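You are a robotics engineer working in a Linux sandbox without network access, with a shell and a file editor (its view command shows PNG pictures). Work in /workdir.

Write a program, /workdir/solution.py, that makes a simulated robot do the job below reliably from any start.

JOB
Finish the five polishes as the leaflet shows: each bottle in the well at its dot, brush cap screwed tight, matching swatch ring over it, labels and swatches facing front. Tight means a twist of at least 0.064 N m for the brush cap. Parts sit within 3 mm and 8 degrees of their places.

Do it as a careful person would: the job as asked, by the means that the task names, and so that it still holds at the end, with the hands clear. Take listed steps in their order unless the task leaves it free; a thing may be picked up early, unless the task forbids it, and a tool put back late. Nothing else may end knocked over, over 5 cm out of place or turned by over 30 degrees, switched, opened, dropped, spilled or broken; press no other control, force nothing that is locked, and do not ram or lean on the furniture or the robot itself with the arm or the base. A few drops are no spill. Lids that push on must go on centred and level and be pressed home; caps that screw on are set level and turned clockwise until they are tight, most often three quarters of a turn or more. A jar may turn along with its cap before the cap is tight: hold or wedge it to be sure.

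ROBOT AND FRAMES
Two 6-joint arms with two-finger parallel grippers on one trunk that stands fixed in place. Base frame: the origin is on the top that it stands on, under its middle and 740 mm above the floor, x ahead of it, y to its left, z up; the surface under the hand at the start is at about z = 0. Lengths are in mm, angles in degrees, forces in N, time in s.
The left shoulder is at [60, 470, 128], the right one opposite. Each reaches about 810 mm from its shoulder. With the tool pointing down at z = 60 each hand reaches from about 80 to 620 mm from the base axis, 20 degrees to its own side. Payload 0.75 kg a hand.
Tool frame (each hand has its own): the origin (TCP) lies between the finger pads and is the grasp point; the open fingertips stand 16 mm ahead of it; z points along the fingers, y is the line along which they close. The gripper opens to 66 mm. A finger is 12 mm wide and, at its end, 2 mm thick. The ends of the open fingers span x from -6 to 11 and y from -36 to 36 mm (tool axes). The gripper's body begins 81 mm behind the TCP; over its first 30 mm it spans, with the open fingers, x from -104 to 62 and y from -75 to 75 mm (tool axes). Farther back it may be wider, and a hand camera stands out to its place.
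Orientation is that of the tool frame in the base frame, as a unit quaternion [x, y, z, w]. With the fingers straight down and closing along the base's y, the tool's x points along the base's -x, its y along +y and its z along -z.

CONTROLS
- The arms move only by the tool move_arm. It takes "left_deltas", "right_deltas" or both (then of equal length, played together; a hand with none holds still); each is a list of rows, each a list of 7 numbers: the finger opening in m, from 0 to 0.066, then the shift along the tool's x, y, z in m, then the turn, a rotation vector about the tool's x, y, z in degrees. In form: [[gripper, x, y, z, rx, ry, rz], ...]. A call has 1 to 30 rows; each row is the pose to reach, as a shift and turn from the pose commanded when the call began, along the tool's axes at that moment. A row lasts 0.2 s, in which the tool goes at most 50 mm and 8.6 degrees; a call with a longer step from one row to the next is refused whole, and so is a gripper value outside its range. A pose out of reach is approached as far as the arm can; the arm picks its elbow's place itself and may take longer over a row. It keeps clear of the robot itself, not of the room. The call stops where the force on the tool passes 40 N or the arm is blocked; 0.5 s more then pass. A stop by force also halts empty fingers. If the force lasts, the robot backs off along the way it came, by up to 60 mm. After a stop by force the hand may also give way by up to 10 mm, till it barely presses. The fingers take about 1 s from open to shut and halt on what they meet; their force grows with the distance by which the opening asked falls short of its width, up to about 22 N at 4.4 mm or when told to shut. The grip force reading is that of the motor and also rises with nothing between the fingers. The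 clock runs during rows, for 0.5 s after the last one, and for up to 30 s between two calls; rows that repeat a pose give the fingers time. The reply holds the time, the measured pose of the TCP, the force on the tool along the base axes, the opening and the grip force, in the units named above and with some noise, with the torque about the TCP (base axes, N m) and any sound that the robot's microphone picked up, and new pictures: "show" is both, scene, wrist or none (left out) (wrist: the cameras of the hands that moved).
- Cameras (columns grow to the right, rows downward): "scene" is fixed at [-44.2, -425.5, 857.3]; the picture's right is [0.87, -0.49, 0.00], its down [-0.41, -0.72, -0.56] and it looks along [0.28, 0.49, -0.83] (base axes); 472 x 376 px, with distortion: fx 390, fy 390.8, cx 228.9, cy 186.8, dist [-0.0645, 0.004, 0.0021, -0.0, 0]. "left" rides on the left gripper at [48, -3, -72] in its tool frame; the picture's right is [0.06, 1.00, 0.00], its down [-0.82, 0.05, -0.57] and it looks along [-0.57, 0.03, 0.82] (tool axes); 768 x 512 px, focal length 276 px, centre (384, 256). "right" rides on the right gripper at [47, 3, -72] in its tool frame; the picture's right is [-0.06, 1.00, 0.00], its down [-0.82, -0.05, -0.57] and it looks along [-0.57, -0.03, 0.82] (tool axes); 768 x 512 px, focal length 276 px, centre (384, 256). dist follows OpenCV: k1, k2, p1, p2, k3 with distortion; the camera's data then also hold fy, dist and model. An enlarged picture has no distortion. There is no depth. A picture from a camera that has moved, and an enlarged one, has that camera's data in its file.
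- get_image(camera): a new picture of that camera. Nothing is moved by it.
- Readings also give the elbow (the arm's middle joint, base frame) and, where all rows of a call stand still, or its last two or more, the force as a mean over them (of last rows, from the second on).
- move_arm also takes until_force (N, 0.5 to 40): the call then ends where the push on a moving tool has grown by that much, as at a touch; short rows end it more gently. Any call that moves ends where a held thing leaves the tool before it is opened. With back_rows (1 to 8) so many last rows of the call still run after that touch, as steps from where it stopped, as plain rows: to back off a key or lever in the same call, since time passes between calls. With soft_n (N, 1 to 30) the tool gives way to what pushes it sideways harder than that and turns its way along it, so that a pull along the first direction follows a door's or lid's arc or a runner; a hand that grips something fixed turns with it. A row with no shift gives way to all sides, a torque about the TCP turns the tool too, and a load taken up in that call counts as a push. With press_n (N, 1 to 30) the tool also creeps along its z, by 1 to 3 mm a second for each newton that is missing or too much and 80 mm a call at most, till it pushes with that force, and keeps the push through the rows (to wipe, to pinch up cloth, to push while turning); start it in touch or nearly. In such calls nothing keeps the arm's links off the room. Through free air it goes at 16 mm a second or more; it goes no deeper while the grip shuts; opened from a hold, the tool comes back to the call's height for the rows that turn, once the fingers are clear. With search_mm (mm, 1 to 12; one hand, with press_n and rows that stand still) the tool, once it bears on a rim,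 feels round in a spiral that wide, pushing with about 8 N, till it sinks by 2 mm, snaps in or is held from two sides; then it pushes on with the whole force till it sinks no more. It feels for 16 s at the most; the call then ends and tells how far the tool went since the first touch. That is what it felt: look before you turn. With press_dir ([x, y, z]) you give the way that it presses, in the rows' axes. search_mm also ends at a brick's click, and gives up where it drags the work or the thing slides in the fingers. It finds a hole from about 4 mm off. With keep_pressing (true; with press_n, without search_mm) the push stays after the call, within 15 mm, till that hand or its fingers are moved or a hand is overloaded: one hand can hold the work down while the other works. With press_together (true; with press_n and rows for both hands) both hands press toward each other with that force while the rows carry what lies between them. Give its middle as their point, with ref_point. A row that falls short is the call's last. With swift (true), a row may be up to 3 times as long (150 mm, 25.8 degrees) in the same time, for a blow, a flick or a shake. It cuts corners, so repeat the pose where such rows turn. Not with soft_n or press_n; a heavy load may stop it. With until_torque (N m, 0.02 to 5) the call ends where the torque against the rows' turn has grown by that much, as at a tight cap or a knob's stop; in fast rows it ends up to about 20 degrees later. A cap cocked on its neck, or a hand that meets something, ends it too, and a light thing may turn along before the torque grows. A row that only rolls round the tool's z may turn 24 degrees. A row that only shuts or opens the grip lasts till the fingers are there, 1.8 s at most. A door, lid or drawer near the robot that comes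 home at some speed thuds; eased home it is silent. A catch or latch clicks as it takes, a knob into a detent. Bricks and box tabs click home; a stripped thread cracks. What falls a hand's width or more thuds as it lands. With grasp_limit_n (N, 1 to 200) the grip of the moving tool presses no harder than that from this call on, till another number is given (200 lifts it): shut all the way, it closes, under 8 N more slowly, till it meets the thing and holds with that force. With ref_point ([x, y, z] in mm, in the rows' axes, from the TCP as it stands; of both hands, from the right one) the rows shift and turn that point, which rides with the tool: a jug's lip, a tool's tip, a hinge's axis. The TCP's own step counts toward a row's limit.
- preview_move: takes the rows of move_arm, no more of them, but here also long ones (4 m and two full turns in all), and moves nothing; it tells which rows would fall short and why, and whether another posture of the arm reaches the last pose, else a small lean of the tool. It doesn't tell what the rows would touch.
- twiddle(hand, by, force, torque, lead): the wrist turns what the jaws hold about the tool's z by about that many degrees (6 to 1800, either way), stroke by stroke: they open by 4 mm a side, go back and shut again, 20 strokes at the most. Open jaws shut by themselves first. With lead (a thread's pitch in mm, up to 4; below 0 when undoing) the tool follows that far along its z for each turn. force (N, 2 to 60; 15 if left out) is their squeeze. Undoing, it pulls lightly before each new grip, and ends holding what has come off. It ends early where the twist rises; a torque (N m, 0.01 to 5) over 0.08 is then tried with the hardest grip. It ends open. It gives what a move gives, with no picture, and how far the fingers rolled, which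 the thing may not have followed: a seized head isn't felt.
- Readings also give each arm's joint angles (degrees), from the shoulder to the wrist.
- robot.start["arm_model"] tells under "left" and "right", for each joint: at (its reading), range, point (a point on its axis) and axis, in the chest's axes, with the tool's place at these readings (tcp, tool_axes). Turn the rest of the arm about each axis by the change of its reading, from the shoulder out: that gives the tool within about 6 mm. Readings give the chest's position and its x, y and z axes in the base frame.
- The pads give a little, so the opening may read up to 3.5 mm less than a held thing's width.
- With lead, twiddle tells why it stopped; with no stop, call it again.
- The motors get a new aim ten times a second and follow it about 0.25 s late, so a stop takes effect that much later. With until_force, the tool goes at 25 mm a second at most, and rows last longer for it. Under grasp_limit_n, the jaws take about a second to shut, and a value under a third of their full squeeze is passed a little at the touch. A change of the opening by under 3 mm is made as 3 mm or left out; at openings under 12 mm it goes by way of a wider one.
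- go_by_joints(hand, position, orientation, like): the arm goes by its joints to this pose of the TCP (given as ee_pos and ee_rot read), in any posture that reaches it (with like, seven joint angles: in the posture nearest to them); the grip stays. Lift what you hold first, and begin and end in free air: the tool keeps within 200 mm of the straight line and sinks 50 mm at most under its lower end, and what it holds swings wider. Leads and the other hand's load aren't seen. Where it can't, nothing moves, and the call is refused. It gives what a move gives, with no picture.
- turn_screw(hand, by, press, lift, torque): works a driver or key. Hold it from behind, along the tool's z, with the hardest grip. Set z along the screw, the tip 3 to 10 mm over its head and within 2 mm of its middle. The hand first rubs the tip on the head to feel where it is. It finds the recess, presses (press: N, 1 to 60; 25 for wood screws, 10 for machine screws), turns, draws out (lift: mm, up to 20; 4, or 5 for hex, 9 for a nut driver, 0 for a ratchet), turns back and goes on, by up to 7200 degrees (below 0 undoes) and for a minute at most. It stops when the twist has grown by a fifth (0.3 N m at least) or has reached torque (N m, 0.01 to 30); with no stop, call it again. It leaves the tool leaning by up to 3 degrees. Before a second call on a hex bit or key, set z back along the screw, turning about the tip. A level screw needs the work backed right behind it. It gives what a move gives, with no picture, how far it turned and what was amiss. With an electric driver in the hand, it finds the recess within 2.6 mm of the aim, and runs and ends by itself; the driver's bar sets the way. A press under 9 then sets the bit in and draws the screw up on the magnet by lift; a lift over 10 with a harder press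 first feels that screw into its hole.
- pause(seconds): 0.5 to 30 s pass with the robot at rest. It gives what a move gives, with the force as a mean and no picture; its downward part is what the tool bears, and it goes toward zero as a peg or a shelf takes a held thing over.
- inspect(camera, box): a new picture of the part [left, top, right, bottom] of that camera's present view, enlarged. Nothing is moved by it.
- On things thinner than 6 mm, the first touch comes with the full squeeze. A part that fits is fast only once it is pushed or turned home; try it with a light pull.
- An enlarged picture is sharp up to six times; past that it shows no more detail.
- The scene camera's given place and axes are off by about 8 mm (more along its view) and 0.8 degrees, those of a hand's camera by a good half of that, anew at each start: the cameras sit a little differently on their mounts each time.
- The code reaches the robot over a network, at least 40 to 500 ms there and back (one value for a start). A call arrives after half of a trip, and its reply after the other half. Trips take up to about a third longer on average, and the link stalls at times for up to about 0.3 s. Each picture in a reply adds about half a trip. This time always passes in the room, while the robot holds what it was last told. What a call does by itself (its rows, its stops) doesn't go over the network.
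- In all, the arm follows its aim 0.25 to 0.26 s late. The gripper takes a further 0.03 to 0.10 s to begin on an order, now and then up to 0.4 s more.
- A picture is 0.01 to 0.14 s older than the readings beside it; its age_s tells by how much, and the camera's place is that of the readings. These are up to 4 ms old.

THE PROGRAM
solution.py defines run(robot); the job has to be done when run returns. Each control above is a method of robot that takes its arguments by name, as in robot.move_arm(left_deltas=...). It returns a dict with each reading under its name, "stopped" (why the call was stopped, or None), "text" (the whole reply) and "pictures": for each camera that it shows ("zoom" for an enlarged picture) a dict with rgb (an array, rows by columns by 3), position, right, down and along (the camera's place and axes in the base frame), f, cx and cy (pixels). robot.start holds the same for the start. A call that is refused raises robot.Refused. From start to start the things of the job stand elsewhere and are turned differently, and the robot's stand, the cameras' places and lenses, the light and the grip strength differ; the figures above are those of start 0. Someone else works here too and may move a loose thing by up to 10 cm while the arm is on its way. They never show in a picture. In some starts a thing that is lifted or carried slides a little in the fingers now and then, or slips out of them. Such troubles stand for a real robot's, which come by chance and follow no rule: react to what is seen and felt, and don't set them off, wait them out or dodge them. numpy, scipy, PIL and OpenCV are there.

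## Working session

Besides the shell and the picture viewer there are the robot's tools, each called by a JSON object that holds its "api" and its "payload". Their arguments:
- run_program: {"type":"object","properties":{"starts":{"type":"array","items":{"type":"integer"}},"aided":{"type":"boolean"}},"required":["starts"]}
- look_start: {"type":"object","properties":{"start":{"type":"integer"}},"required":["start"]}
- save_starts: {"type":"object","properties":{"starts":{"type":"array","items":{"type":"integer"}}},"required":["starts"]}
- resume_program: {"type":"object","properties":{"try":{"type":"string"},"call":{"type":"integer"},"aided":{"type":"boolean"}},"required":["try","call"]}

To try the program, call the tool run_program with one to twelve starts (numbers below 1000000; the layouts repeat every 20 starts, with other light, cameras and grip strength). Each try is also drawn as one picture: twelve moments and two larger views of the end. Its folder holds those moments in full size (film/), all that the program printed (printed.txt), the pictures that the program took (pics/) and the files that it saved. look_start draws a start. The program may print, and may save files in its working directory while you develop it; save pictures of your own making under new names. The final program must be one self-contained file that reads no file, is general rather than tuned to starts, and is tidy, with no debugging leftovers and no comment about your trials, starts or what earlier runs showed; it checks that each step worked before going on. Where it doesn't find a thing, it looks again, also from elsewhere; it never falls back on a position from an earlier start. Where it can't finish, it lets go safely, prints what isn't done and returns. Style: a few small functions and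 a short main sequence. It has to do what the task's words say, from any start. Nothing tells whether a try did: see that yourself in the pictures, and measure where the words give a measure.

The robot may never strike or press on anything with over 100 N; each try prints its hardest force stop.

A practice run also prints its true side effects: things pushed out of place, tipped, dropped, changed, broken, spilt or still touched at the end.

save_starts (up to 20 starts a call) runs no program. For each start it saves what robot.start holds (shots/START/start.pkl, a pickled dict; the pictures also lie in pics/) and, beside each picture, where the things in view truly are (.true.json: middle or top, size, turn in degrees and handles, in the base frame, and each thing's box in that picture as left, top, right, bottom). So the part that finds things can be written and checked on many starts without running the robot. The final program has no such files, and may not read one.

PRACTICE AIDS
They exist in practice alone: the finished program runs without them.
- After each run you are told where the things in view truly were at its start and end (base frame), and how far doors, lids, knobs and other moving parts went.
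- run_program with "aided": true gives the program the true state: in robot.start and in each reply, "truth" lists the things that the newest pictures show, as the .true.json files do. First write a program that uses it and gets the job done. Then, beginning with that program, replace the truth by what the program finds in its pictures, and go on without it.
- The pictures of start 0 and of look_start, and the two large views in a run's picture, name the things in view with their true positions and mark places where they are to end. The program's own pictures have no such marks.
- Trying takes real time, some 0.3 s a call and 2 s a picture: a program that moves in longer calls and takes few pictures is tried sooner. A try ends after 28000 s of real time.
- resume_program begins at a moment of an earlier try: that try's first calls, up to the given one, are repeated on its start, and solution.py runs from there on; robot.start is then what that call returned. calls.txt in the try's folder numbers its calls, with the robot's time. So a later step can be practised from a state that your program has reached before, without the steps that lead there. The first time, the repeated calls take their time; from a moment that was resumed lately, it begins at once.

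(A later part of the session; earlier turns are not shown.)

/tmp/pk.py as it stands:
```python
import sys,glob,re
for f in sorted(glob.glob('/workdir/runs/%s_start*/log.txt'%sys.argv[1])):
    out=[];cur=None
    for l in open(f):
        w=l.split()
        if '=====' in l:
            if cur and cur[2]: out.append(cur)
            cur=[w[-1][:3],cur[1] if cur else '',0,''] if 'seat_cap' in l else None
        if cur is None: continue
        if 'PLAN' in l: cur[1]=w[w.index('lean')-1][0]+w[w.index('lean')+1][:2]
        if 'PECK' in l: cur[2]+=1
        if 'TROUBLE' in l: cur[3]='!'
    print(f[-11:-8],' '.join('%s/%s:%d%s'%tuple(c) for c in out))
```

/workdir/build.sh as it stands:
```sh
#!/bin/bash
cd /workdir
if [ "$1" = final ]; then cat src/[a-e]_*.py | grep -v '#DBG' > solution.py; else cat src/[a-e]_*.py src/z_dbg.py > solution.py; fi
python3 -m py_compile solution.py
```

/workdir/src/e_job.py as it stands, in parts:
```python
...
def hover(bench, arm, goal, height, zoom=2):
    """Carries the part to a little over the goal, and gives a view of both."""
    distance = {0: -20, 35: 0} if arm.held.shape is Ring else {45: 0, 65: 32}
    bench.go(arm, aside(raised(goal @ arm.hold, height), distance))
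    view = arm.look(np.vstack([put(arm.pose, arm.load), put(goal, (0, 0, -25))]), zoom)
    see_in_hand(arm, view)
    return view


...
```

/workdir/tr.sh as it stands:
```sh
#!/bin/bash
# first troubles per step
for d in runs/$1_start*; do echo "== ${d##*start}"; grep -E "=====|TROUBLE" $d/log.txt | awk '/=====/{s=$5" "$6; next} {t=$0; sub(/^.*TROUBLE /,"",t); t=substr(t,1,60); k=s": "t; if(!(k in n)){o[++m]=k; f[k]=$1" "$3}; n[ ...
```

```bash
cd /workdir; sed -i 's/{45: 0, 65: 32}/{45: 0, 65: 36}/' src/e_job.py; ./build.sh; python3 -c "import solution"
```

```text
(no output)
```

{"api": "run_program", "payload": {"starts": [354,363,367,357,348,362,352,361,350,353,355,358]}}

```text
start 354: the program ran to its end; ended at 1180 s after 655 calls; force stops 0; side effects: none; picture: runs/027_start354/film.png
truly, at the start (base frame, mm): house color rack middle [373.0, -57.0, 11.0], turned -87.0 degrees; house polish bottle middle [309.0, 312.0, 30.0], turned -115.0 degrees; house polish bottle middle [311.0, 239.0, 30.0], turned 82.0 degrees; house polish bottle middle [316.0, 152.0, 30.0], turned 47.0 degrees; house polish bottle middle [385.0, 284.0, 30.0], turned -99.0 degrees; house polish bottle middle [382.0, 184.0, 30.0], turned -162.0 degrees; swatch ring middle [299.0, -265.0, 19.0], turned -94.0 degrees; swatch ring middle [296.0, -311.0, 19.0], turned -94.0 degrees; swatch ring middle [293.0, -357.0, 19.0], turned -94.0 degrees; swatch ring middle [290.0, -403.0, 19.0], turned -94.0 degrees; swatch ring middle [287.0, -449.0, 19.0], turned -94.0 degrees; brush cap middle [368.0, -270.0, 41.0], turned -94.0 degrees; brush cap middle [390.0, -315.0, 15.0], turned -90.0 degrees; brush cap middle [362.0, -362.0, 41.0], turned -94.0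 degrees; brush cap middle [359.0, -407.0, 41.0], turned -94.0 degrees; brush cap middle [356.0, -453.0, 41.0], turned -94.0 degrees
truly, at the end (base frame, mm): house color rack middle [373.0, -57.0, 11.0], turned -87.0 degrees; house polish bottle middle [380.0, -56.0, 33.0], turned -87.0 degrees; house polish bottle middle [384.0, -173.0, 33.0], turned -88.0 degrees; house polish bottle middle [374.0, 59.0, 33.0], turned -90.0 degrees; house polish bottle middle [377.0, 2.0, 33.0], turned -88.0 degrees; house polish bottle middle [382.0, -114.0, 33.0], turned -89.0 degrees; swatch ring middle [382.0, -114.0, 58.0], turned -89.0 degrees; swatch ring middle [373.0, 59.0, 58.0], turned -90.0 degrees; swatch ring middle [383.0, -172.0, 58.0], turned -86.0 degrees; swatch ring middle [378.0, -55.0, 58.0], turned -89.0 degrees; swatch ring middle [376.0, 2.0, 58.0], turned -87.0 degrees; brush cap middle [374.0, 59.0, 48.0], turned -147.0 degrees; brush cap middle [384.0, -173.0, 48.0], turned 79.0 degrees; brush cap middle [377.0, 2.0, 48.0], turned 7.0 degrees; brush cap middle [380.0, -56.0, 48.0], turned -45.0 degrees; brush cap middle [382.0, -114.0, 48.0], turned -57.0 degrees

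start 363: the program ran to its end; ended at 1115 s after 680 calls; force stops 0; side effects: none; picture: runs/027_start363/film.png
truly, at the start (base frame, mm): house color rack middle [284.0, 47.0, 11.0], turned -79.0 degrees; house polish bottle middle [248.0, 398.0, 30.0], turned 22.0 degrees; house polish bottle middle [256.0, 351.0, 30.0], turned -91.0 degrees; house polish bottle middle [267.0, 284.0, 30.0], turned -80.0 degrees; house polish bottle middle [324.0, 395.0, 30.0], turned -88.0 degrees; house polish bottle middle [332.0, 324.0, 30.0], turned -74.0 degrees; swatch ring middle [257.0, -166.0, 19.0], turned -93.0 degrees; swatch ring middle [255.0, -212.0, 19.0], turned -93.0 degrees; swatch ring middle [253.0, -258.0, 19.0], turned -93.0 degrees; swatch ring middle [251.0, -304.0, 19.0], turned -93.0 degrees; swatch ring middle [243.0, -364.0, 19.0], turned 176.0 degrees; brush cap middle [326.0, -169.0, 41.0], turned -93.0 degrees; brush cap middle [324.0, -215.0, 41.0], turned -93.0 degrees; brush cap middle [348.0, -277.0, 15.0], turned 93.0 degrees; brush cap middle [320.0, -307.0, 41.0], turned -93.0 degrees; brush cap middle [318.0, -353.0, 41.0], turned -93.0 degrees
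truly, at the end (base frame, mm): house color rack middle [283.0, 48.0, 11.0], turned -79.0 degrees; house polish bottle middle [290.0, 50.0, 33.0], turned -79.0 degrees; house polish bottle middle [312.0, -65.0, 33.0], turned -82.0 degrees; house polish bottle middle [268.0, 163.0, 33.0], turned -79.0 degrees; house polish bottle middle [279.0, 106.0, 33.0], turned -81.0 degrees; house polish bottle middle [301.0, -8.0, 33.0], turned -79.0 degrees; swatch ring middle [300.0, -8.0, 58.0], turned -80.0 degrees; swatch ring middle [266.0, 163.0, 58.0], turned -77.0 degrees; swatch ring middle [311.0, -65.0, 58.0], turned -81.0 degrees; swatch ring middle [289.0, 50.0, 58.0], turned -82.0 degrees; swatch ring middle [278.0, 105.0, 58.0], turned -80.0 degrees; brush cap middle [268.0, 163.0, 48.0], turned -33.0 degrees; brush cap middle [279.0, 106.0, 48.0], turned -59.0 degrees; brush cap middle [312.0, -65.0, 48.0], turned -54.0 degrees; brush cap middle [290.0, 50.0, 48.0], turned -60.0 degrees; brush cap middle [301.0, -8.0, 48.0], turned -57.0 degrees

start 367: the program ran to its end; ended at 1506 s after 781 calls; force stops 0; side effects: none; picture: runs/027_start367/film.png
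truly, at the start (base frame, mm): house color rack middle [400.0, 6.0, 11.0], turned 85.0 degrees; house polish bottle middle [308.0, 376.0, 30.0], turned 169.0 degrees; house polish bottle middle [314.0, 307.0, 30.0], turned -108.0 degrees; house polish bottle middle [305.0, 240.0, 30.0], turned -97.0 degrees; house polish bottle middle [392.0, 329.0, 30.0], turned -105.0 degrees; house polish bottle middle [379.0, 259.0, 30.0], turned -91.0 degrees; swatch ring middle [296.0, -219.0, 19.0], turned -86.0 degrees; swatch ring middle [299.0, -265.0, 19.0], turned -86.0 degrees; swatch ring middle [303.0, -310.0, 19.0], turned -86.0 degrees; swatch ring middle [306.0, -356.0, 19.0], turned -86.0 degrees; swatch ring middle [309.0, -402.0, 19.0], turned -86.0 degrees; brush cap middle [365.0, -214.0, 41.0], turned -86.0 degrees; brush cap middle [368.0, -260.0, 41.0], turned -86.0 degrees; brush cap middle [371.0, -306.0, 41.0], turned -86.0 degrees; brush cap middle [344.0, -357.0, 15.0], turned 85.0 degrees; brush cap middle [378.0, -397.0, 41.0], turned -86.0 degrees
truly, at the end (base frame, mm): house color rack middle [400.0, 6.0, 11.0], turned 85.0 degrees; house polish bottle middle [394.0, 7.0, 33.0], turned 171.0 degrees; house polish bottle middle [404.0, 123.0, 33.0], turned 85.0 degrees; house polish bottle middle [383.0, -109.0, 33.0], turned 85.0 degrees; house polish bottle middle [388.0, -51.0, 33.0], turned 83.0 degrees; house polish bottle middle [399.0, 65.0, 33.0], turned 83.0 degrees; swatch ring middle [401.0, 65.0, 58.0], turned 81.0 degrees; swatch ring middle [385.0, -110.0, 58.0], turned 80.0 degrees; swatch ring middle [406.0, 123.0, 58.0], turned 82.0 degrees; swatch ring middle [397.0, 7.0, 58.0], turned 85.0 degrees; swatch ring middle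 [390.0, -50.0, 58.0], turned 84.0 degrees; brush cap middle [404.0, 123.0, 48.0], turned -58.0 degrees; brush cap middle [399.0, 65.0, 48.0], turned -24.0 degrees; brush cap middle [394.0, 7.0, 48.0], turned 35.0 degrees; brush cap middle [383.0, -109.0, 48.0], turned -67.0 degrees; brush cap middle [388.0, -51.0, 48.0], turned -26.0 degrees

start 357: the program ran to its end; ended at 1682 s after 939 calls; force stops 0; side effects: none; picture: runs/027_start357/film.png
truly, at the start (base frame, mm): house color rack middle [352.0, -22.0, 11.0], turned -91.0 degrees; house polish bottle middle [306.0, 329.0, 30.0], turned -82.0 degrees; house polish bottle middle [307.0, 253.0, 30.0], turned 7.0 degrees; house polish bottle middle [311.0, 193.0, 30.0], turned -85.0 degrees; house polish bottle middle [377.0, 298.0, 30.0], turned -93.0 degrees; house polish bottle middle [379.0, 227.0, 30.0], turned -79.0 degrees; swatch ring middle [331.0, -257.0, 19.0], turned -93.0 degrees; swatch ring middle [329.0, -303.0, 19.0], turned -93.0 degrees; swatch ring middle [326.0, -349.0, 19.0], turned -93.0 degrees; swatch ring middle [324.0, -395.0, 19.0], turned -93.0 degrees; swatch ring middle [319.0, -456.0, 19.0], turned 104.0 degrees; brush cap middle [400.0, -261.0, 41.0], turned -93.0 degrees; brush cap middle [398.0, -307.0, 41.0], turned -93.0 degrees; brush cap middle [395.0, -353.0, 41.0], turned -93.0 degrees; brush cap middle [419.0, -403.0, 15.0], turned -97.0 degrees; brush cap middle [390.0, -445.0, 41.0], turned -93.0 degrees
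truly, at the end (base frame, mm): house color rack middle [352.0, -22.0, 11.0], turned -91.0 degrees; house polish bottle middle [359.0, -22.0, 33.0], turned -91.0 degrees; house polish bottle middle [357.0, -138.0, 33.0], turned -94.0 degrees; house polish bottle middle [360.0, 94.0, 33.0], turned -93.0 degrees; house polish bottle middle [360.0, 36.0, 33.0], turned -93.0 degrees; house polish bottle middle [358.0, -80.0, 33.0], turned -91.0 degrees; swatch ring middle [357.0, -80.0, 58.0], turned -93.0 degrees; swatch ring middle [358.0, 93.0, 58.0], turned -93.0 degrees; swatch ring middle [355.0, -137.0, 58.0], turned -90.0 degrees; swatch ring middle [357.0, -21.0, 58.0], turned -89.0 degrees; swatch ring middle [359.0, 35.0, 58.0], turned -90.0 degrees; brush cap middle [360.0, 94.0, 48.0], turned -38.0 degrees; brush cap middle [360.0, 36.0, 48.0], turned -58.0 degrees; brush cap middle [359.0, -22.0, 48.0], turned -59.0 degrees; brush cap middle [357.0, -138.0, 48.0], turned 42.0 degrees; brush cap middle [358.0, -80.0, 48.0], turned -56.0 degrees

start 348: the program ran to its end; ended at 1718 s after 873 calls; force stops 1, the hardest at 40 N; side effects: house purple cap is still touched; picture: runs/027_start348/film.png
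truly, at the start (base frame, mm): house color rack middle [285.0, 40.0, 11.0], turned -96.0 degrees; house polish bottle middle [266.0, 430.0, 30.0], turned -89.0 degrees; house polish bottle middle [258.0, 363.0, 30.0], turned -103.0 degrees; house polish bottle middle [255.0, 295.0, 30.0], turned -92.0 degrees; house polish bottle middle [334.0, 391.0, 30.0], turned -100.0 degrees; house polish bottle middle [338.0, 335.0, 30.0], turned 124.0 degrees; swatch ring middle [261.0, -168.0, 19.0], turned -90.0 degrees; swatch ring middle [261.0, -214.0, 19.0], turned -90.0 degrees; swatch ring middle [261.0, -260.0, 19.0], turned -90.0 degrees; swatch ring middle [261.0, -306.0, 19.0], turned -90.0 degrees; swatch ring middle [261.0, -352.0, 19.0], turned -90.0 degrees; brush cap middle [357.0, -161.0, 15.0], turned 10.0 degrees; brush cap middle [330.0, -214.0, 41.0], turned -90.0 degrees; brush cap middle [330.0, -260.0, 41.0], turned -90.0 degrees; brush cap middle [330.0, -306.0, 41.0], turned -90.0 degrees; brush cap middle [330.0, -352.0, 41.0], turned -90.0 degrees
truly, at the end (base frame, mm): house color rack middle [285.0, 40.0, 11.0], turned -96.0 degrees; house polish bottle middle [163.0, 60.0, 229.0], turned 2.0 degrees; house polish bottle middle [279.0, -76.0, 33.0], turned -99.0 degrees; house polish bottle middle [304.0, 155.0, 33.0], turned -99.0 degrees; house polish bottle middle [298.0, 97.0, 33.0], turned -100.0 degrees; house polish bottle middle [285.0, -18.0, 33.0], turned -99.0 degrees; swatch ring middle [255.0, -170.0, 19.0], turned -89.0 degrees; swatch ring middle [256.0, -216.0, 19.0], turned -89.0 degrees; swatch ring middle [257.0, -262.0, 19.0], turned -89.0 degrees; swatch ring middle [258.0, -308.0, 19.0], turned -88.0 degrees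; swatch ring middle [259.0, -354.0, 19.0], turned -88.0 degrees; brush cap middle [279.0, -76.0, 48.0], turned 111.0 degrees; brush cap middle [304.0, 155.0, 48.0], turned -105.0 degrees; brush cap middle [298.0, 97.0, 48.0], turned -108.0 degrees; brush cap middle [182.0, 60.0, 238.0], turned -68.0 degrees; brush cap middle [285.0, -18.0, 48.0], turned -57.0 degrees
^^^^
  File "solution.py", line 1671, in work_through
    queue = [polish for polish in queue if not attempt(bench, step, polish)]
                                               ~~~~~~~^^^^^^^^^^^^^^^^^^^^^
  File "solution.py", line 1656, in attempt
    DBG.note('=====', step.__name__, polish.colour)  #DBG
    ~~~~~~~~^^^^^^^^^^^^^^^^^^^^^^^^^^^^^^^^^^^^^^^
  File "solution.py", line 1714, in note
    if a[0] == '=====' and DBG.troubles > 12: raise RuntimeError('enough troubles')
                                              ^^^^^^^^^^^^^^^^^^^^^^^^^^^^^^^^^^^^^
RuntimeError: enough troubles

start 362: the program ran to its end; ended at 1210 s after 781 calls; force stops 0; side effects: none; picture: runs/027_start362/film.png
truly, at the start (base frame, mm): house color rack middle [340.0, -64.0, 11.0], turned -92.0 degrees; house polish bottle middle [312.0, 347.0, 30.0], turned -84.0 degrees; house polish bottle middle [328.0, 281.0, 30.0], turned 111.0 degrees; house polish bottle middle [322.0, 201.0, 30.0], turned -53.0 degrees; house polish bottle middle [383.0, 314.0, 30.0], turned -95.0 degrees; house polish bottle middle [382.0, 243.0, 30.0], turned -81.0 degrees; swatch ring middle [311.0, -268.0, 19.0], turned -90.0 degrees; swatch ring middle [311.0, -314.0, 19.0], turned -90.0 degrees; swatch ring middle [311.0, -360.0, 19.0], turned -90.0 degrees; swatch ring middle [311.0, -406.0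, 19.0], turned -90.0 degrees; swatch ring middle [311.0, -452.0, 19.0], turned -90.0 degrees; brush cap middle [380.0, -268.0, 41.0], turned -90.0 degrees; brush cap middle [380.0, -314.0, 41.0], turned -90.0 degrees; brush cap middle [380.0, -360.0, 41.0], turned -90.0 degrees; brush cap middle [411.0, -391.0, 15.0], turned -99.0 degrees; brush cap middle [380.0, -452.0, 41.0], turned -90.0 degrees
truly, at the end (base frame, mm): house color rack middle [340.0, -64.0, 11.0], turned -92.0 degrees; house polish bottle middle [346.0, -64.0, 33.0], turned -94.0 degrees; house polish bottle middle [344.0, -179.0, 33.0], turned -93.0 degrees; house polish bottle middle [349.0, 52.0, 33.0], turned -94.0 degrees; house polish bottle middle [348.0, -5.0, 33.0], turned -93.0 degrees; house polish bottle middle [345.0, -122.0, 33.0], turned -94.0 degrees; swatch ring middle [344.0, -122.0, 58.0], turned -91.0 degrees; swatch ring middle [349.0, 52.0, 58.0], turned -94.0 degrees; swatch ring middle [342.0, -179.0, 58.0], turned -94.0 degrees; swatch ring middle [344.0, -63.0, 58.0], turned -94.0 degrees; swatch ring middle [346.0, -5.0, 58.0], turned -92.0 degrees; brush cap middle [349.0, 52.0, 48.0], turned -60.0 degrees; brush cap middle [348.0, -5.0, 48.0], turned -54.0 degrees; brush cap middle [346.0, -64.0, 48.0], turned -64.0 degrees; brush cap middle [344.0, -179.0, 48.0], turned 133.0 degrees; brush cap middle [345.0, -122.0, 48.0], turned -59.0 degrees

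start 352: the program ran to its end; ended at 1430 s after 672 calls; force stops 0; side effects: none; picture: runs/027_start352/film.png
truly, at the start (base frame, mm): house color rack middle [328.0, -14.0, 11.0], turned -82.0 degrees; house polish bottle middle [340.0, 394.0, 30.0], turned -91.0 degrees; house polish bottle middle [329.0, 327.0, 30.0], turned -105.0 degrees; house polish bottle middle [324.0, 259.0, 30.0], turned -94.0 degrees; house polish bottle middle [406.0, 352.0, 30.0], turned -102.0 degrees; house polish bottle middle [396.0, 282.0, 30.0], turned -88.0 degrees; swatch ring middle [311.0, -218.0, 19.0], turned -90.0 degrees; swatch ring middle [311.0, -264.0, 19.0], turned -90.0 degrees; swatch ring middle [311.0, -310.0, 19.0], turned -90.0 degrees; swatch ring middle [311.0, -356.0, 19.0], turned -90.0 degrees; swatch ring middle [311.0, -402.0, 19.0], turned -90.0 degrees; brush cap middle [352.0, -229.0, 15.0], turned 87.0 degrees; brush cap middle [380.0, -264.0, 41.0], turned -90.0 degrees; brush cap middle [380.0, -310.0, 41.0], turned -90.0 degrees; brush cap middle [380.0, -356.0, 41.0], turned -90.0 degrees; brush cap middle [380.0, -402.0, 41.0], turned -90.0 degrees
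truly, at the end (base frame, mm): house color rack middle [328.0, -14.0, 11.0], turned -82.0 degrees; house polish bottle middle [334.0, -12.0, 33.0], turned -83.0 degrees; house polish bottle middle [351.0, -127.0, 33.0], turned -84.0 degrees; house polish bottle middle [318.0, 102.0, 33.0], turned -84.0 degrees; house polish bottle middle [327.0, 45.0, 33.0], turned -82.0 degrees; house polish bottle middle [344.0, -69.0, 33.0], turned -82.0 degrees; swatch ring middle [342.0, -69.0, 58.0], turned -83.0 degrees; swatch ring middle [316.0, 101.0, 58.0], turned -84.0 degrees; swatch ring middle [349.0, -127.0, 58.0], turned -81.0 degrees; swatch ring middle [333.0, -13.0, 58.0], turned -79.0 degrees; swatch ring middle [325.0, 45.0, 58.0], turned -81.0 degrees; brush cap middle [351.0, -127.0, 48.0], turned -55.0 degrees; brush cap middle [318.0, 102.0, 48.0], turned -79.0 degrees; brush cap middle [327.0, 45.0, 48.0], turned -60.0 degrees; brush cap middle [334.0, -12.0, 48.0], turned 1.0 degrees; brush cap middle [344.0, -69.0, 48.0], turned -46.0 degrees

start 361: the program ran to its end; ended at 1784 s after 909 calls; force stops 0; side effects: house yellow cap is still touched; picture: runs/027_start361/film.png
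truly, at the start (base frame, mm): house color rack middle [311.0, 48.0, 11.0], turned -93.0 degrees; house polish bottle middle [266.0, 421.0, 30.0], turned -87.0 degrees; house polish bottle middle [260.0, 353.0, 30.0], turned -101.0 degrees; house polish bottle middle [251.0, 267.0, 30.0], turned -139.0 degrees; house polish bottle middle [335.0, 384.0, 30.0], turned -98.0 degrees; house polish bottle middle [349.0, 311.0, 30.0], turned -162.0 degrees; swatch ring middle [243.0, -164.0, 19.0], turned -90.0 degrees; swatch ring middle [243.0, -210.0, 19.0], turned -90.0 degrees; swatch ring middle [243.0, -256.0, 19.0], turned -90.0 degrees; swatch ring middle [243.0, -302.0, 19.0], turned -90.0 degrees; swatch ring middle [244.0, -362.0, 19.0], turned 77.0 degrees; brush cap middle [312.0, -165.0, 41.0], turned -90.0 degrees; brush cap middle [312.0, -211.0, 41.0], turned -90.0 degrees; brush cap middle [312.0, -257.0, 41.0], turned -90.0 degrees; brush cap middle [285.0, -310.0, 15.0], turned 86.0 degrees; brush cap middle [312.0, -349.0, 41.0], turned -90.0 degrees
truly, at the end (base frame, mm): house color rack middle [311.0, 48.0, 11.0], turned -93.0 degrees; house polish bottle middle [318.0, 47.0, 33.0], turned -93.0 degrees; house polish bottle middle [312.0, -69.0, 33.0], turned -96.0 degrees; house polish bottle middle [323.0, 163.0, 33.0], turned -96.0 degrees; house polish bottle middle [255.0, 150.0, 235.0], turned 89.0 degrees; house polish bottle middle [315.0, -11.0, 33.0], turned -96.0 degrees; swatch ring middle [244.0, -164.0, 19.0], turned -90.0 degrees; swatch ring middle [244.0, -210.0, 19.0], turned -90.0 degrees; swatch ring middle [244.0, -256.0, 19.0], turned -90.0 degrees; swatch ring middle [237.0, -301.0, 19.0], turned -89.0 degrees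; swatch ring middle [246.0, -361.0, 19.0], turned 77.0 degrees; brush cap middle [323.0, 163.0, 48.0], turned -42.0 degrees; brush cap middle [268.0, 149.0, 244.0], turned 100.0 degrees; brush cap middle [318.0, 47.0, 48.0], turned -78.0 degrees; brush cap middle [312.0, -69.0, 48.0], turned -83.0 degrees; brush cap middle [315.0, -11.0, 48.0], turned -64.0 degrees
^^^^
  File "solution.py", line 1671, in work_through
    queue = [polish for polish in queue if not attempt(bench, step, polish)]
                                               ~~~~~~~^^^^^^^^^^^^^^^^^^^^^
  File "solution.py", line 1656, in attempt
    DBG.note('=====', step.__name__, polish.colour)  #DBG
    ~~~~~~~~^^^^^^^^^^^^^^^^^^^^^^^^^^^^^^^^^^^^^^^
  File "solution.py", line 1714, in note
    if a[0] == '=====' and DBG.troubles > 12: raise RuntimeError('enough troubles')
                                              ^^^^^^^^^^^^^^^^^^^^^^^^^^^^^^^^^^^^^
RuntimeError: enough troubles

start 350: the program ran to its end; ended at 1295 s after 783 calls; force stops 2, the hardest at 42 N; side effects: none; picture: runs/027_start350/film.png
truly, at the start (base frame, mm): house color rack middle [313.0, 59.0, 11.0], turned -72.0 degrees; house polish bottle middle [284.0, 428.0, 30.0], turned -83.0 degrees; house polish bottle middle [274.0, 351.0, 30.0], turned 5.0 degrees; house polish bottle middle [288.0, 292.0, 30.0], turned -86.0 degrees; house polish bottle middle [356.0, 397.0, 30.0], turned -94.0 degrees; house polish bottle middle [356.0, 326.0, 30.0], turned -80.0 degrees; swatch ring middle [255.0, -169.0, 19.0], turned -88.0 degrees; swatch ring middle [256.0, -215.0, 19.0], turned -88.0 degrees; swatch ring middle [258.0, -261.0, 19.0], turned -88.0 degrees; swatch ring middle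 [260.0, -307.0, 19.0], turned -88.0 degrees; swatch ring middle [261.0, -373.0, 19.0], turned -171.0 degrees; brush cap middle [323.0, -166.0, 41.0], turned -88.0 degrees; brush cap middle [325.0, -212.0, 41.0], turned -88.0 degrees; brush cap middle [327.0, -258.0, 41.0], turned -88.0 degrees; brush cap middle [329.0, -304.0, 41.0], turned -88.0 degrees; brush cap middle [330.0, -350.0, 41.0], turned -88.0 degrees
truly, at the end (base frame, mm): house color rack middle [313.0, 59.0, 11.0], turned -72.0 degrees; house polish bottle middle [319.0, 62.0, 33.0], turned -72.0 degrees; house polish bottle middle [356.0, -49.0, 33.0], turned -72.0 degrees; house polish bottle middle [283.0, 171.0, 33.0], turned -75.0 degrees; house polish bottle middle [302.0, 116.0, 33.0], turned -73.0 degrees; house polish bottle middle [336.0, 6.0, 33.0], turned -72.0 degrees; swatch ring middle [335.0, 5.0, 58.0], turned -71.0 degrees; swatch ring middle [282.0, 171.0, 58.0], turned -73.0 degrees; swatch ring middle [354.0, -50.0, 58.0], turned -68.0 degrees; swatch ring middle [317.0, 62.0, 58.0], turned -70.0 degrees; swatch ring middle [300.0, 116.0, 58.0], turned -72.0 degrees; brush cap middle [283.0, 171.0, 48.0], turned -73.0 degrees; brush cap middle [302.0, 116.0, 48.0], turned -109.0 degrees; brush cap middle [319.0, 62.0, 48.0], turned -130.0 degrees; brush cap middle [336.0, 6.0, 48.0], turned -70.0 degrees; brush cap middle [356.0, -49.0, 48.0], turned -62.0 degrees

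start 353: the program ran to its end; ended at 1336 s after 677 calls; force stops 0; side effects: none; picture: runs/027_start353/film.png
truly, at the start (base frame, mm): house color rack middle [336.0, 41.0, 11.0], turned -88.0 degrees; house polish bottle middle [261.0, 419.0, 30.0], turned -84.0 degrees; house polish bottle middle [259.0, 351.0, 30.0], turned -98.0 degrees; house polish bottle middle [259.0, 300.0, 30.0], turned -25.0 degrees; house polish bottle middle [332.0, 385.0, 30.0], turned -95.0 degrees; house polish bottle middle [330.0, 314.0, 30.0], turned -81.0 degrees; swatch ring middle [263.0, -163.0, 19.0], turned -88.0 degrees; swatch ring middle [265.0, -209.0, 19.0], turned -88.0 degrees; swatch ring middle [267.0, -255.0, 19.0], turned -88.0 degrees; swatch ring middle [269.0, -301.0, 19.0], turned -88.0 degrees; swatch ring middle [271.0, -347.0, 19.0], turned -88.0 degrees; brush cap middle [332.0, -160.0, 41.0], turned -88.0 degrees; brush cap middle [334.0, -206.0, 41.0], turned -88.0 degrees; brush cap middle [336.0, -252.0, 41.0], turned -88.0 degrees; brush cap middle [337.0, -298.0, 41.0], turned -88.0 degrees; brush cap middle [339.0, -344.0, 41.0], turned -88.0 degrees
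truly, at the end (base frame, mm): house color rack middle [336.0, 41.0, 11.0], turned -88.0 degrees; house polish bottle middle [342.0, 42.0, 33.0], turned -88.0 degrees; house polish bottle middle [348.0, -75.0, 33.0], turned -88.0 degrees; house polish bottle middle [338.0, 157.0, 33.0], turned -87.0 degrees; house polish bottle middle [339.0, 100.0, 33.0], turned -88.0 degrees; house polish bottle middle [345.0, -17.0, 33.0], turned -90.0 degrees; swatch ring middle [344.0, -16.0, 58.0], turned -88.0 degrees; swatch ring middle [336.0, 158.0, 58.0], turned -85.0 degrees; swatch ring middle [346.0, -76.0, 58.0], turned -86.0 degrees; swatch ring middle [340.0, 43.0, 58.0], turned -90.0 degrees; swatch ring middle [338.0, 99.0, 58.0], turned -88.0 degrees; brush cap middle [338.0, 157.0, 48.0], turned -49.0 degrees; brush cap middle [339.0, 100.0, 48.0], turned -94.0 degrees; brush cap middle [342.0, 42.0, 48.0], turned -60.0 degrees; brush cap middle [345.0, -17.0, 48.0], turned -79.0 degrees; brush cap middle [348.0, -75.0, 48.0], turned -41.0 degrees

start 355: the program ran to its end; ended at 1129 s after 678 calls; force stops 0; side effects: none; picture: runs/027_start355/film.png
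truly, at the start (base frame, mm): house color rack middle [322.0, 63.0, 11.0], turned -75.0 degrees; house polish bottle middle [262.0, 420.0, 30.0], turned -84.0 degrees; house polish bottle middle [260.0, 352.0, 30.0], turned -98.0 degrees; house polish bottle middle [249.0, 300.0, 30.0], turned 53.0 degrees; house polish bottle middle [333.0, 387.0, 30.0], turned -95.0 degrees; house polish bottle middle [343.0, 338.0, 30.0], turned 154.0 degrees; swatch ring middle [259.0, -159.0, 19.0], turned -93.0 degrees; swatch ring middle [257.0, -205.0, 19.0], turned -93.0 degrees; swatch ring middle [255.0, -251.0, 19.0], turned -93.0 degrees; swatch ring middle [252.0, -297.0, 19.0], turned -93.0 degrees; swatch ring middle [255.0, -355.0, 19.0], turned 8.0 degrees; brush cap middle [328.0, -163.0, 41.0], turned -93.0 degrees; brush cap middle [326.0, -209.0, 41.0], turned -93.0 degrees; brush cap middle [323.0, -255.0, 41.0], turned -93.0 degrees; brush cap middle [321.0, -301.0, 41.0], turned -93.0 degrees; brush cap middle [319.0, -346.0, 41.0], turned -93.0 degrees
truly, at the end (base frame, mm): house color rack middle [322.0, 63.0, 11.0], turned -75.0 degrees; house polish bottle middle [329.0, 64.0, 33.0], turned -78.0 degrees; house polish bottle middle [358.0, -48.0, 33.0], turned -79.0 degrees; house polish bottle middle [299.0, 176.0, 33.0], turned -78.0 degrees; house polish bottle middle [314.0, 120.0, 33.0], turned -78.0 degrees; house polish bottle middle [344.0, 9.0, 33.0], turned -76.0 degrees; swatch ring middle [342.0, 8.0, 58.0], turned -75.0 degrees; swatch ring middle [297.0, 175.0, 58.0], turned -77.0 degrees; swatch ring middle [357.0, -48.0, 58.0], turned -76.0 degrees; swatch ring middle [328.0, 64.0, 58.0], turned -76.0 degrees; swatch ring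 middle [312.0, 120.0, 58.0], turned -79.0 degrees; brush cap middle [299.0, 176.0, 48.0], turned -59.0 degrees; brush cap middle [314.0, 120.0, 48.0], turned -5.0 degrees; brush cap middle [329.0, 64.0, 48.0], turned -104.0 degrees; brush cap middle [344.0, 9.0, 48.0], turned -80.0 degrees; brush cap middle [358.0, -48.0, 48.0], turned -59.0 degrees

start 358: the program ran to its end; ended at 1199 s after 717 calls; force stops 0; side effects: none; picture: runs/027_start358/film.png
truly, at the start (base frame, mm): house color rack middle [296.0, 63.0, 11.0], turned -98.0 degrees; house polish bottle middle [282.0, 413.0, 30.0], turned 6.0 degrees; house polish bottle middle [270.0, 364.0, 30.0], turned -95.0 degrees; house polish bottle middle [276.0, 297.0, 30.0], turned -84.0 degrees; house polish bottle middle [341.0, 403.0, 30.0], turned -92.0 degrees; house polish bottle middle [344.0, 332.0, 30.0], turned -78.0 degrees; swatch ring middle [248.0, -168.0, 19.0], turned -82.0 degrees; swatch ring middle [238.0, -215.0, 19.0], turned 85.0 degrees; swatch ring middle [261.0, -259.0, 19.0], turned -82.0 degrees; swatch ring middle [268.0, -305.0, 19.0], turned -82.0 degrees; swatch ring middle [275.0, -350.0, 19.0], turned -82.0 degrees; brush cap middle [316.0, -158.0, 41.0], turned -82.0 degrees; brush cap middle [323.0, -204.0, 41.0], turned -82.0 degrees; brush cap middle [329.0, -249.0, 41.0], turned -82.0 degrees; brush cap middle [336.0, -295.0, 41.0], turned -82.0 degrees; brush cap middle [343.0, -340.0, 41.0], turned -82.0 degrees
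truly, at the end (base frame, mm): house color rack middle [296.0, 63.0, 11.0], turned -98.0 degrees; house polish bottle middle [302.0, 62.0, 33.0], turned -102.0 degrees; house polish bottle middle [286.0, -52.0, 33.0], turned -101.0 degrees; house polish bottle middle [319.0, 177.0, 33.0], turned -101.0 degrees; house polish bottle middle [310.0, 119.0, 33.0], turned -100.0 degrees; house polish bottle middle [295.0, 5.0, 33.0], turned -98.0 degrees; swatch ring middle [293.0, 5.0, 58.0], turned -98.0 degrees; swatch ring middle [318.0, 177.0, 58.0], turned -100.0 degrees; swatch ring middle [285.0, -52.0, 58.0], turned -98.0 degrees; swatch ring middle [300.0, 63.0, 58.0], turned -97.0 degrees; swatch ring middle [309.0, 120.0, 58.0], turned -98.0 degrees; brush cap middle [319.0, 177.0, 48.0], turned -110.0 degrees; brush cap middle [310.0, 119.0, 48.0], turned -87.0 degrees; brush cap middle [302.0, 62.0, 48.0], turned -85.0 degrees; brush cap middle [295.0, 5.0, 48.0], turned -30.0 degrees; brush cap middle [286.0, -52.0, 48.0], turned -47.0 degrees
```

```bash
cd /workdir; cp -r src src_bak_027; ./tr.sh 027 8; python3 /tmp/pk.py 027
```

```text
== 348
  274 v36 stand_bottle red: the rack is not as it was x5
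  1018 v119 screw_cap teal: stopped in row 4 (left hand): the force on the tool passed i x1
  1077 v132 screw_cap teal: the rack is not as it was x7
== 350
  588 v92 seat_cap teal: the brush has missed the bottle x1
  771 v110 screw_cap purple: stopped in row 4 (left hand): the force on the tool passed i x2
== 352
  237 v24 stand_bottle yellow: stopped in row 6 (left hand): the held thing left the tool;  x1
== 353
== 354
  577 v77 seat_cap pink: the fingers have missed the gold cap x1
== 355
  1072 v121 hang_ring pink: the swatch does not face the front x1
  1077 v124 hang_ring pink: the pink ring is no longer where it was x1
== 357
  100 v19 stand_bottle pink: the pink bottle is no longer where it was x1
  1268 v119 hang_ring yellow: the yellow ring does not go in x5
  1487 v127 hang_ring teal: the teal ring does not go in x2
== 358
  1124 v117 hang_ring teal: the swatch does not face the front x1
== 361
  578 v73 seat_cap purple: the brush has missed the bottle x1
  983 v99 screw_cap yellow: the cap is not screwed down tight x1
  1013 v108 screw_cap yellow: neither hand can take the gold cap x1
  1068 v118 screw_cap yellow: the gold cap is no longer where it was x1
  1127 v130 screw_cap yellow: the rack is not as it was x9
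== 362
  184 v28 stand_bottle teal: the teal bottle is no longer where it was x1
== 363
  170 v24 stand_bottle teal: the teal bottle does not go in x1
  433 v64 seat_cap teal: the cap has not slipped over the neck x2
== 367
348 red/r35:7 yel/r25:1 tea/r15:1 pur/r15:4 pin/r65:11
350 red/l45:8 yel/r25:1 tea/r15:7! tea/r15:2 pur/r15:2 pin/r15:2
352 red/r25:3 yel/r15:1 tea/r15:1 pur/r15:1 pin/r65:10
353 red/r45:3 yel/r25:4 tea/r15:1 pur/r15:5 pin/r15:4
354 red/r25:2 yel/r15:1 tea/r15:3 pur/r15:3 pin/r65:2
355 red/r45:3 yel/r35:2 tea/r15:1 pur/r15:1 pin/r15:2
357 red/r25:2 yel/r15:12 tea/r15:2 pur/r15:3 pin/r65:3
358 red/l35:1 yel/r25:4 tea/r15:10 pur/r15:1 pin/r15:2
361 red/r45:2 yel/r25:1 tea/r15:4 pur/r15:12! pur/r15:2 pin/r65:4
362 red/r15:8 yel/r15:4 tea/r15:10 pur/r15:10 pin/r65:1
363 red/r35:2 yel/r25:1 tea/r15:1! tea/r15:2 pur/r15:2 pin/r65:1
367 pin/r45:6 pur/r25:3 tea/r15:4 yel/r15:5 red/r65:10
```

```bash
cd /workdir; awk '/===== screw_cap teal/{f=1} f' runs/027_start348/log.txt | head -22 | cut -c1-200; echo; awk '/===== screw_cap yellow/{f=1} f' runs/027_start361/log.txt | head -24 | cut -c1-200; echo;  awk '/===== screw_cap purple/{f=1} f' runs/027_start350/log.txt | head -24 | cut -c1-200; echo;  awk '/===== screw_cap teal/{f=1} f' runs/027_start367/log.txt | head -12 | cut -c1-200; grep -A12 "===== stand_bottle teal" runs/027_start367/log.txt | grep BOTTLE
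```

```text
1002 c564 v118 ===== screw_cap teal
1009 c567 v119 see gold cap 0.95 [0.76 0.24 0.44 0.14 0.3  1.34]
1018 c571 v119 STOPPED left stopped in row 4 (left hand): the force on the tool passed its limit at 40 N (the readings are from after the stop); the commanded pose is now the measured one
1018 c571 v119 TROUBLE stopped in row 4 (left hand): the force on the tool passed its limit at 40 N (the readings are from after the stop); the commanded pose is now the measured one
1021 c574 v119 ===== screw_cap teal
1025 c577 v121 see rack 0.90 [ 0.45  0.19  0.57  0.13 -0.07  0.03]
1025 c577 v121 see gold cap 0.32 [ 0.28  7.68 -1.02 -1.88 -1.23  1.06]
1025 c577 v121 RIM [ 0.    0.    5.    0.08  0.01 -0.  ] 0.00
1025 c577 v121 see gold cap 0.32 [ 0.28  7.68 -1.02 -1.88 -1.23  1.06]
1028 c580 v123 stray gold cap 4 0.77 (array([323.,  36.,  52.]), 12, -14)
1028 c581 v124 stray gold cap 4 0.82 (array([321.,  36.,  53.]), 15, -9)
1028 c582 v125 stray gold cap 4 0.43 (array([271.,  81.,  33.]), 6, 79)
1048 c585 v127 stray gold cap 2.50 0.58 (array([327.,  34.,  49.]), 5, 6)
1048 c586 v128 see teal bottle 0.51 [-0.07  8.06 -1.87  0.27 -0.59  1.06]
1048 c586 v128   gold cap (array([327.,  34.,  49.]), 2, 5, True)
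1048 c586 v128 PLAN gold cap 24 5.06 left lean 15.00 [-63.07  40.22  67.17   8.75  66.92 -65.31]
1057 c588 v129 see gold cap 0.56 [-2.97  1.09  1.99  0.88  3.18 -6.82]
1063 c593 v129 settle 4 [0.41 0.52 1.29]
1066 c595 v129 settle 1 [ 0.28 -0.72  1.94]
1067 c596 v129 gap 16.50 [ 0.1   0.12  0.07  0.32 -0.23  0.49]
1069 c597 v129 END 3.08 [304.53  36.85  56.87] 0.00 [-66.13  33.49  77.42  11.21  57.58 -46.98]
1072 c599 v130 in hand gold cap 0.39 0.79 [-7.57  0.17  2.3  -0.44 13.88  0.94]

 897 c529 v97 ===== screw_cap yellow
 906 c532 v98 see gold cap 0.94 [ 0.13 -1.31 -0.35  0.41  0.34 -0.18]
 912 c535 v98 settle 1 [-0.01  0.05 -1.77]
 925 c537 v98 stroke None -0.01 129.75 17.20 [ 1.8  -0.56 -0.38]
 925 c537 v98   then False -0.01 129.75 17.20 [ 1.8  -0.56 -0.38]
 935 c544 v98 settle 4 [-1.42  1.74 -1.9 ]
 944 c546 v98 stroke None 0.05 129.54 16.80 [ 3.03 -1.98  0.08]
 944 c546 v98   then False 0.05 129.54 16.80 [ 3.03 -1.98  0.08]
 952 c551 v98 settle 3 [-0.12  0.14  0.63]
 964 c553 v98 stroke stopped in row 29 (left hand): the held thing left the tool; the commanded pose is now the measured one 0.02 127.81 0.00 [-0.7  -1.97 -0.48]
 968 c556 v98   then False 0.06 154.35 0.00 [-1.04 -2.61 -0.28]
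 975 c559 v98 settle 1 [-0.92 -0.35  0.14]
 983 c564 v99 TROUBLE the cap is not screwed down tight
 985 c566 v99 ===== screw_cap yellow
 989 c569 v101 see rack 0.78 [-0.45 -0.34  0.21  0.18 -0.18 -0.03]
 989 c569 v101 see gold cap 0.31 [-2.97 -8.76 -1.69 -4.41  0.33 -1.23]
 989 c569 v101 RIM [ 0.    0.    5.   -0.2   0.34 -0.  ] 0.00
 989 c569 v101 see gold cap 0.31 [-2.97 -8.76 -1.69 -4.41  0.33 -1.23]
 992 c572 v103 stray gold cap 4 0.67 (array([309.,  88.,  51.]), 8, -136)
 992 c573 v104 stray gold cap 4 0.58 (array([305.,  84.,  56.]), 4, 139)
 992 c574 v105 stray gold cap 4 0.72 (array([305.,  89.,  53.]), 6, -105)
1013 c577 v107 stray gold cap 2.50 0.60 (array([330.,  64.,  32.]), 139, 90)
1013 c578 v108 see yellow bottle 0.31 [ 1.69  2.7   0.49  0.15  0.55 -3.31]
1013 c578 v108 see teal bottle 0.42 [ 6.8  -4.68 -0.48  0.64  0.4  -0.71]

 756 c492 v109 ===== screw_cap purple
 763 c495 v110 see gold cap 0.92 [ 0.68 -0.28  1.49  0.46 -0.49  0.  ]
 771 c499 v110 STOPPED left stopped in row 4 (left hand): the force on the tool passed its limit at 42 N (the readings are from after the stop); the commanded pose is now the measured one
 771 c499 v110 TROUBLE stopped in row 4 (left hand): the force on the tool passed its limit at 42 N (the readings are from after the stop); the commanded pose is now the measured one
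 774 c502 v110 ===== screw_cap purple
 777 c505 v112 see rack 0.78 [ 0.56 -0.08  1.39  0.13  0.25  0.14]
 777 c505 v112 see gold cap 0.93 [-0.13 -0.03  1.14  0.38 -0.03  1.58]
 777 c505 v112 RIM [-0.13 -0.03  6.14  0.31 -0.19  1.58] 0.38
 781 c507 v113 see gold cap 0.93 [ 0.25 -0.21  0.07 -0.09 -0.16 -1.4 ]
 788 c511 v113 STOPPED left stopped in row 4 (left hand): the force on the tool passed its limit at 42 N (the readings are from after the stop); the commanded pose is now the measured one
 788 c511 v113 TROUBLE stopped in row 4 (left hand): the force on the tool passed its limit at 42 N (the readings are from after the stop); the commanded pose is now the measured one
 791 c514 v113 ===== screw_cap purple
 794 c517 v115 see rack 0.76 [ 0.21 -0.06  0.31  0.06  0.11 -0.  ]
 794 c517 v115 see gold cap 0.91 [ 0.12 -0.28  1.    0.26 -0.    0.84]
 794 c517 v115 RIM [ 0.12 -0.28  6.    0.13 -0.28  0.84] 0.26
 798 c519 v116 see gold cap 0.89 [ 0.11 -0.08 -0.1  -0.05 -0.15 -0.27]
 806 c526 v116 settle 4 [-0.73  0.03 -1.82]
 814 c528 v116 stroke None 0.02 129.30 16.90 [-0.07 -0.74 -1.82]
 814 c528 v116   then False 0.02 129.30 16.90 [-0.07 -0.74 -1.82]
 820 c532 v116 settle 2 [0.85 0.06 1.89]
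 828 c534 v116 stroke None 0.04 129.35 16.90 [ 1.89  1.48 -1.5 ]
 828 c534 v116   then False 0.04 129.35 16.90 [ 1.89  1.48 -1.5 ]
 834 c537 v116 settle 1 [ 0.16  0.45 -0.21]
 841 c539 v116 stroke stopped in row 21 (left hand): the torque grew by the amount asked; the commanded pose is now the measured one -0.02 37.11 16.50 [-1.68 -0.72  1.09]

 903 c501 v94 ===== screw_cap teal
 911 c504 v95 see gold cap 0.88 [-1.    0.78  1.18 -0.22 -0.21  1.04]
 921 c510 v95 settle 4 [ 0.52 -0.56 -0.83]
 930 c512 v95 stroke None 0.01 129.47 17.30 [  0.14   0.35 -11.04]
 930 c512 v95   then False 0.01 129.47 17.30 [  0.14   0.35 -11.04]
 941 c519 v95 settle 4 [-0.16  0.94  0.58]
 949 c521 v95 stroke None 0.05 129.90 17.30 [-0.31 -1.61 -1.14]
 949 c521 v95   then False 0.05 129.90 17.30 [-0.31 -1.61 -1.14]
 957 c525 v95 settle 2 [-0.07  0.74 -0.26]
 965 c527 v95 stroke None 0.03 129.90 16.90 [0.43 0.38 1.57]
 965 c527 v95   then False 0.03 129.90 16.90 [0.43 0.38 1.57]
 973 c531 v95 settle 2 [ 0.33 -0.56  1.26]
```

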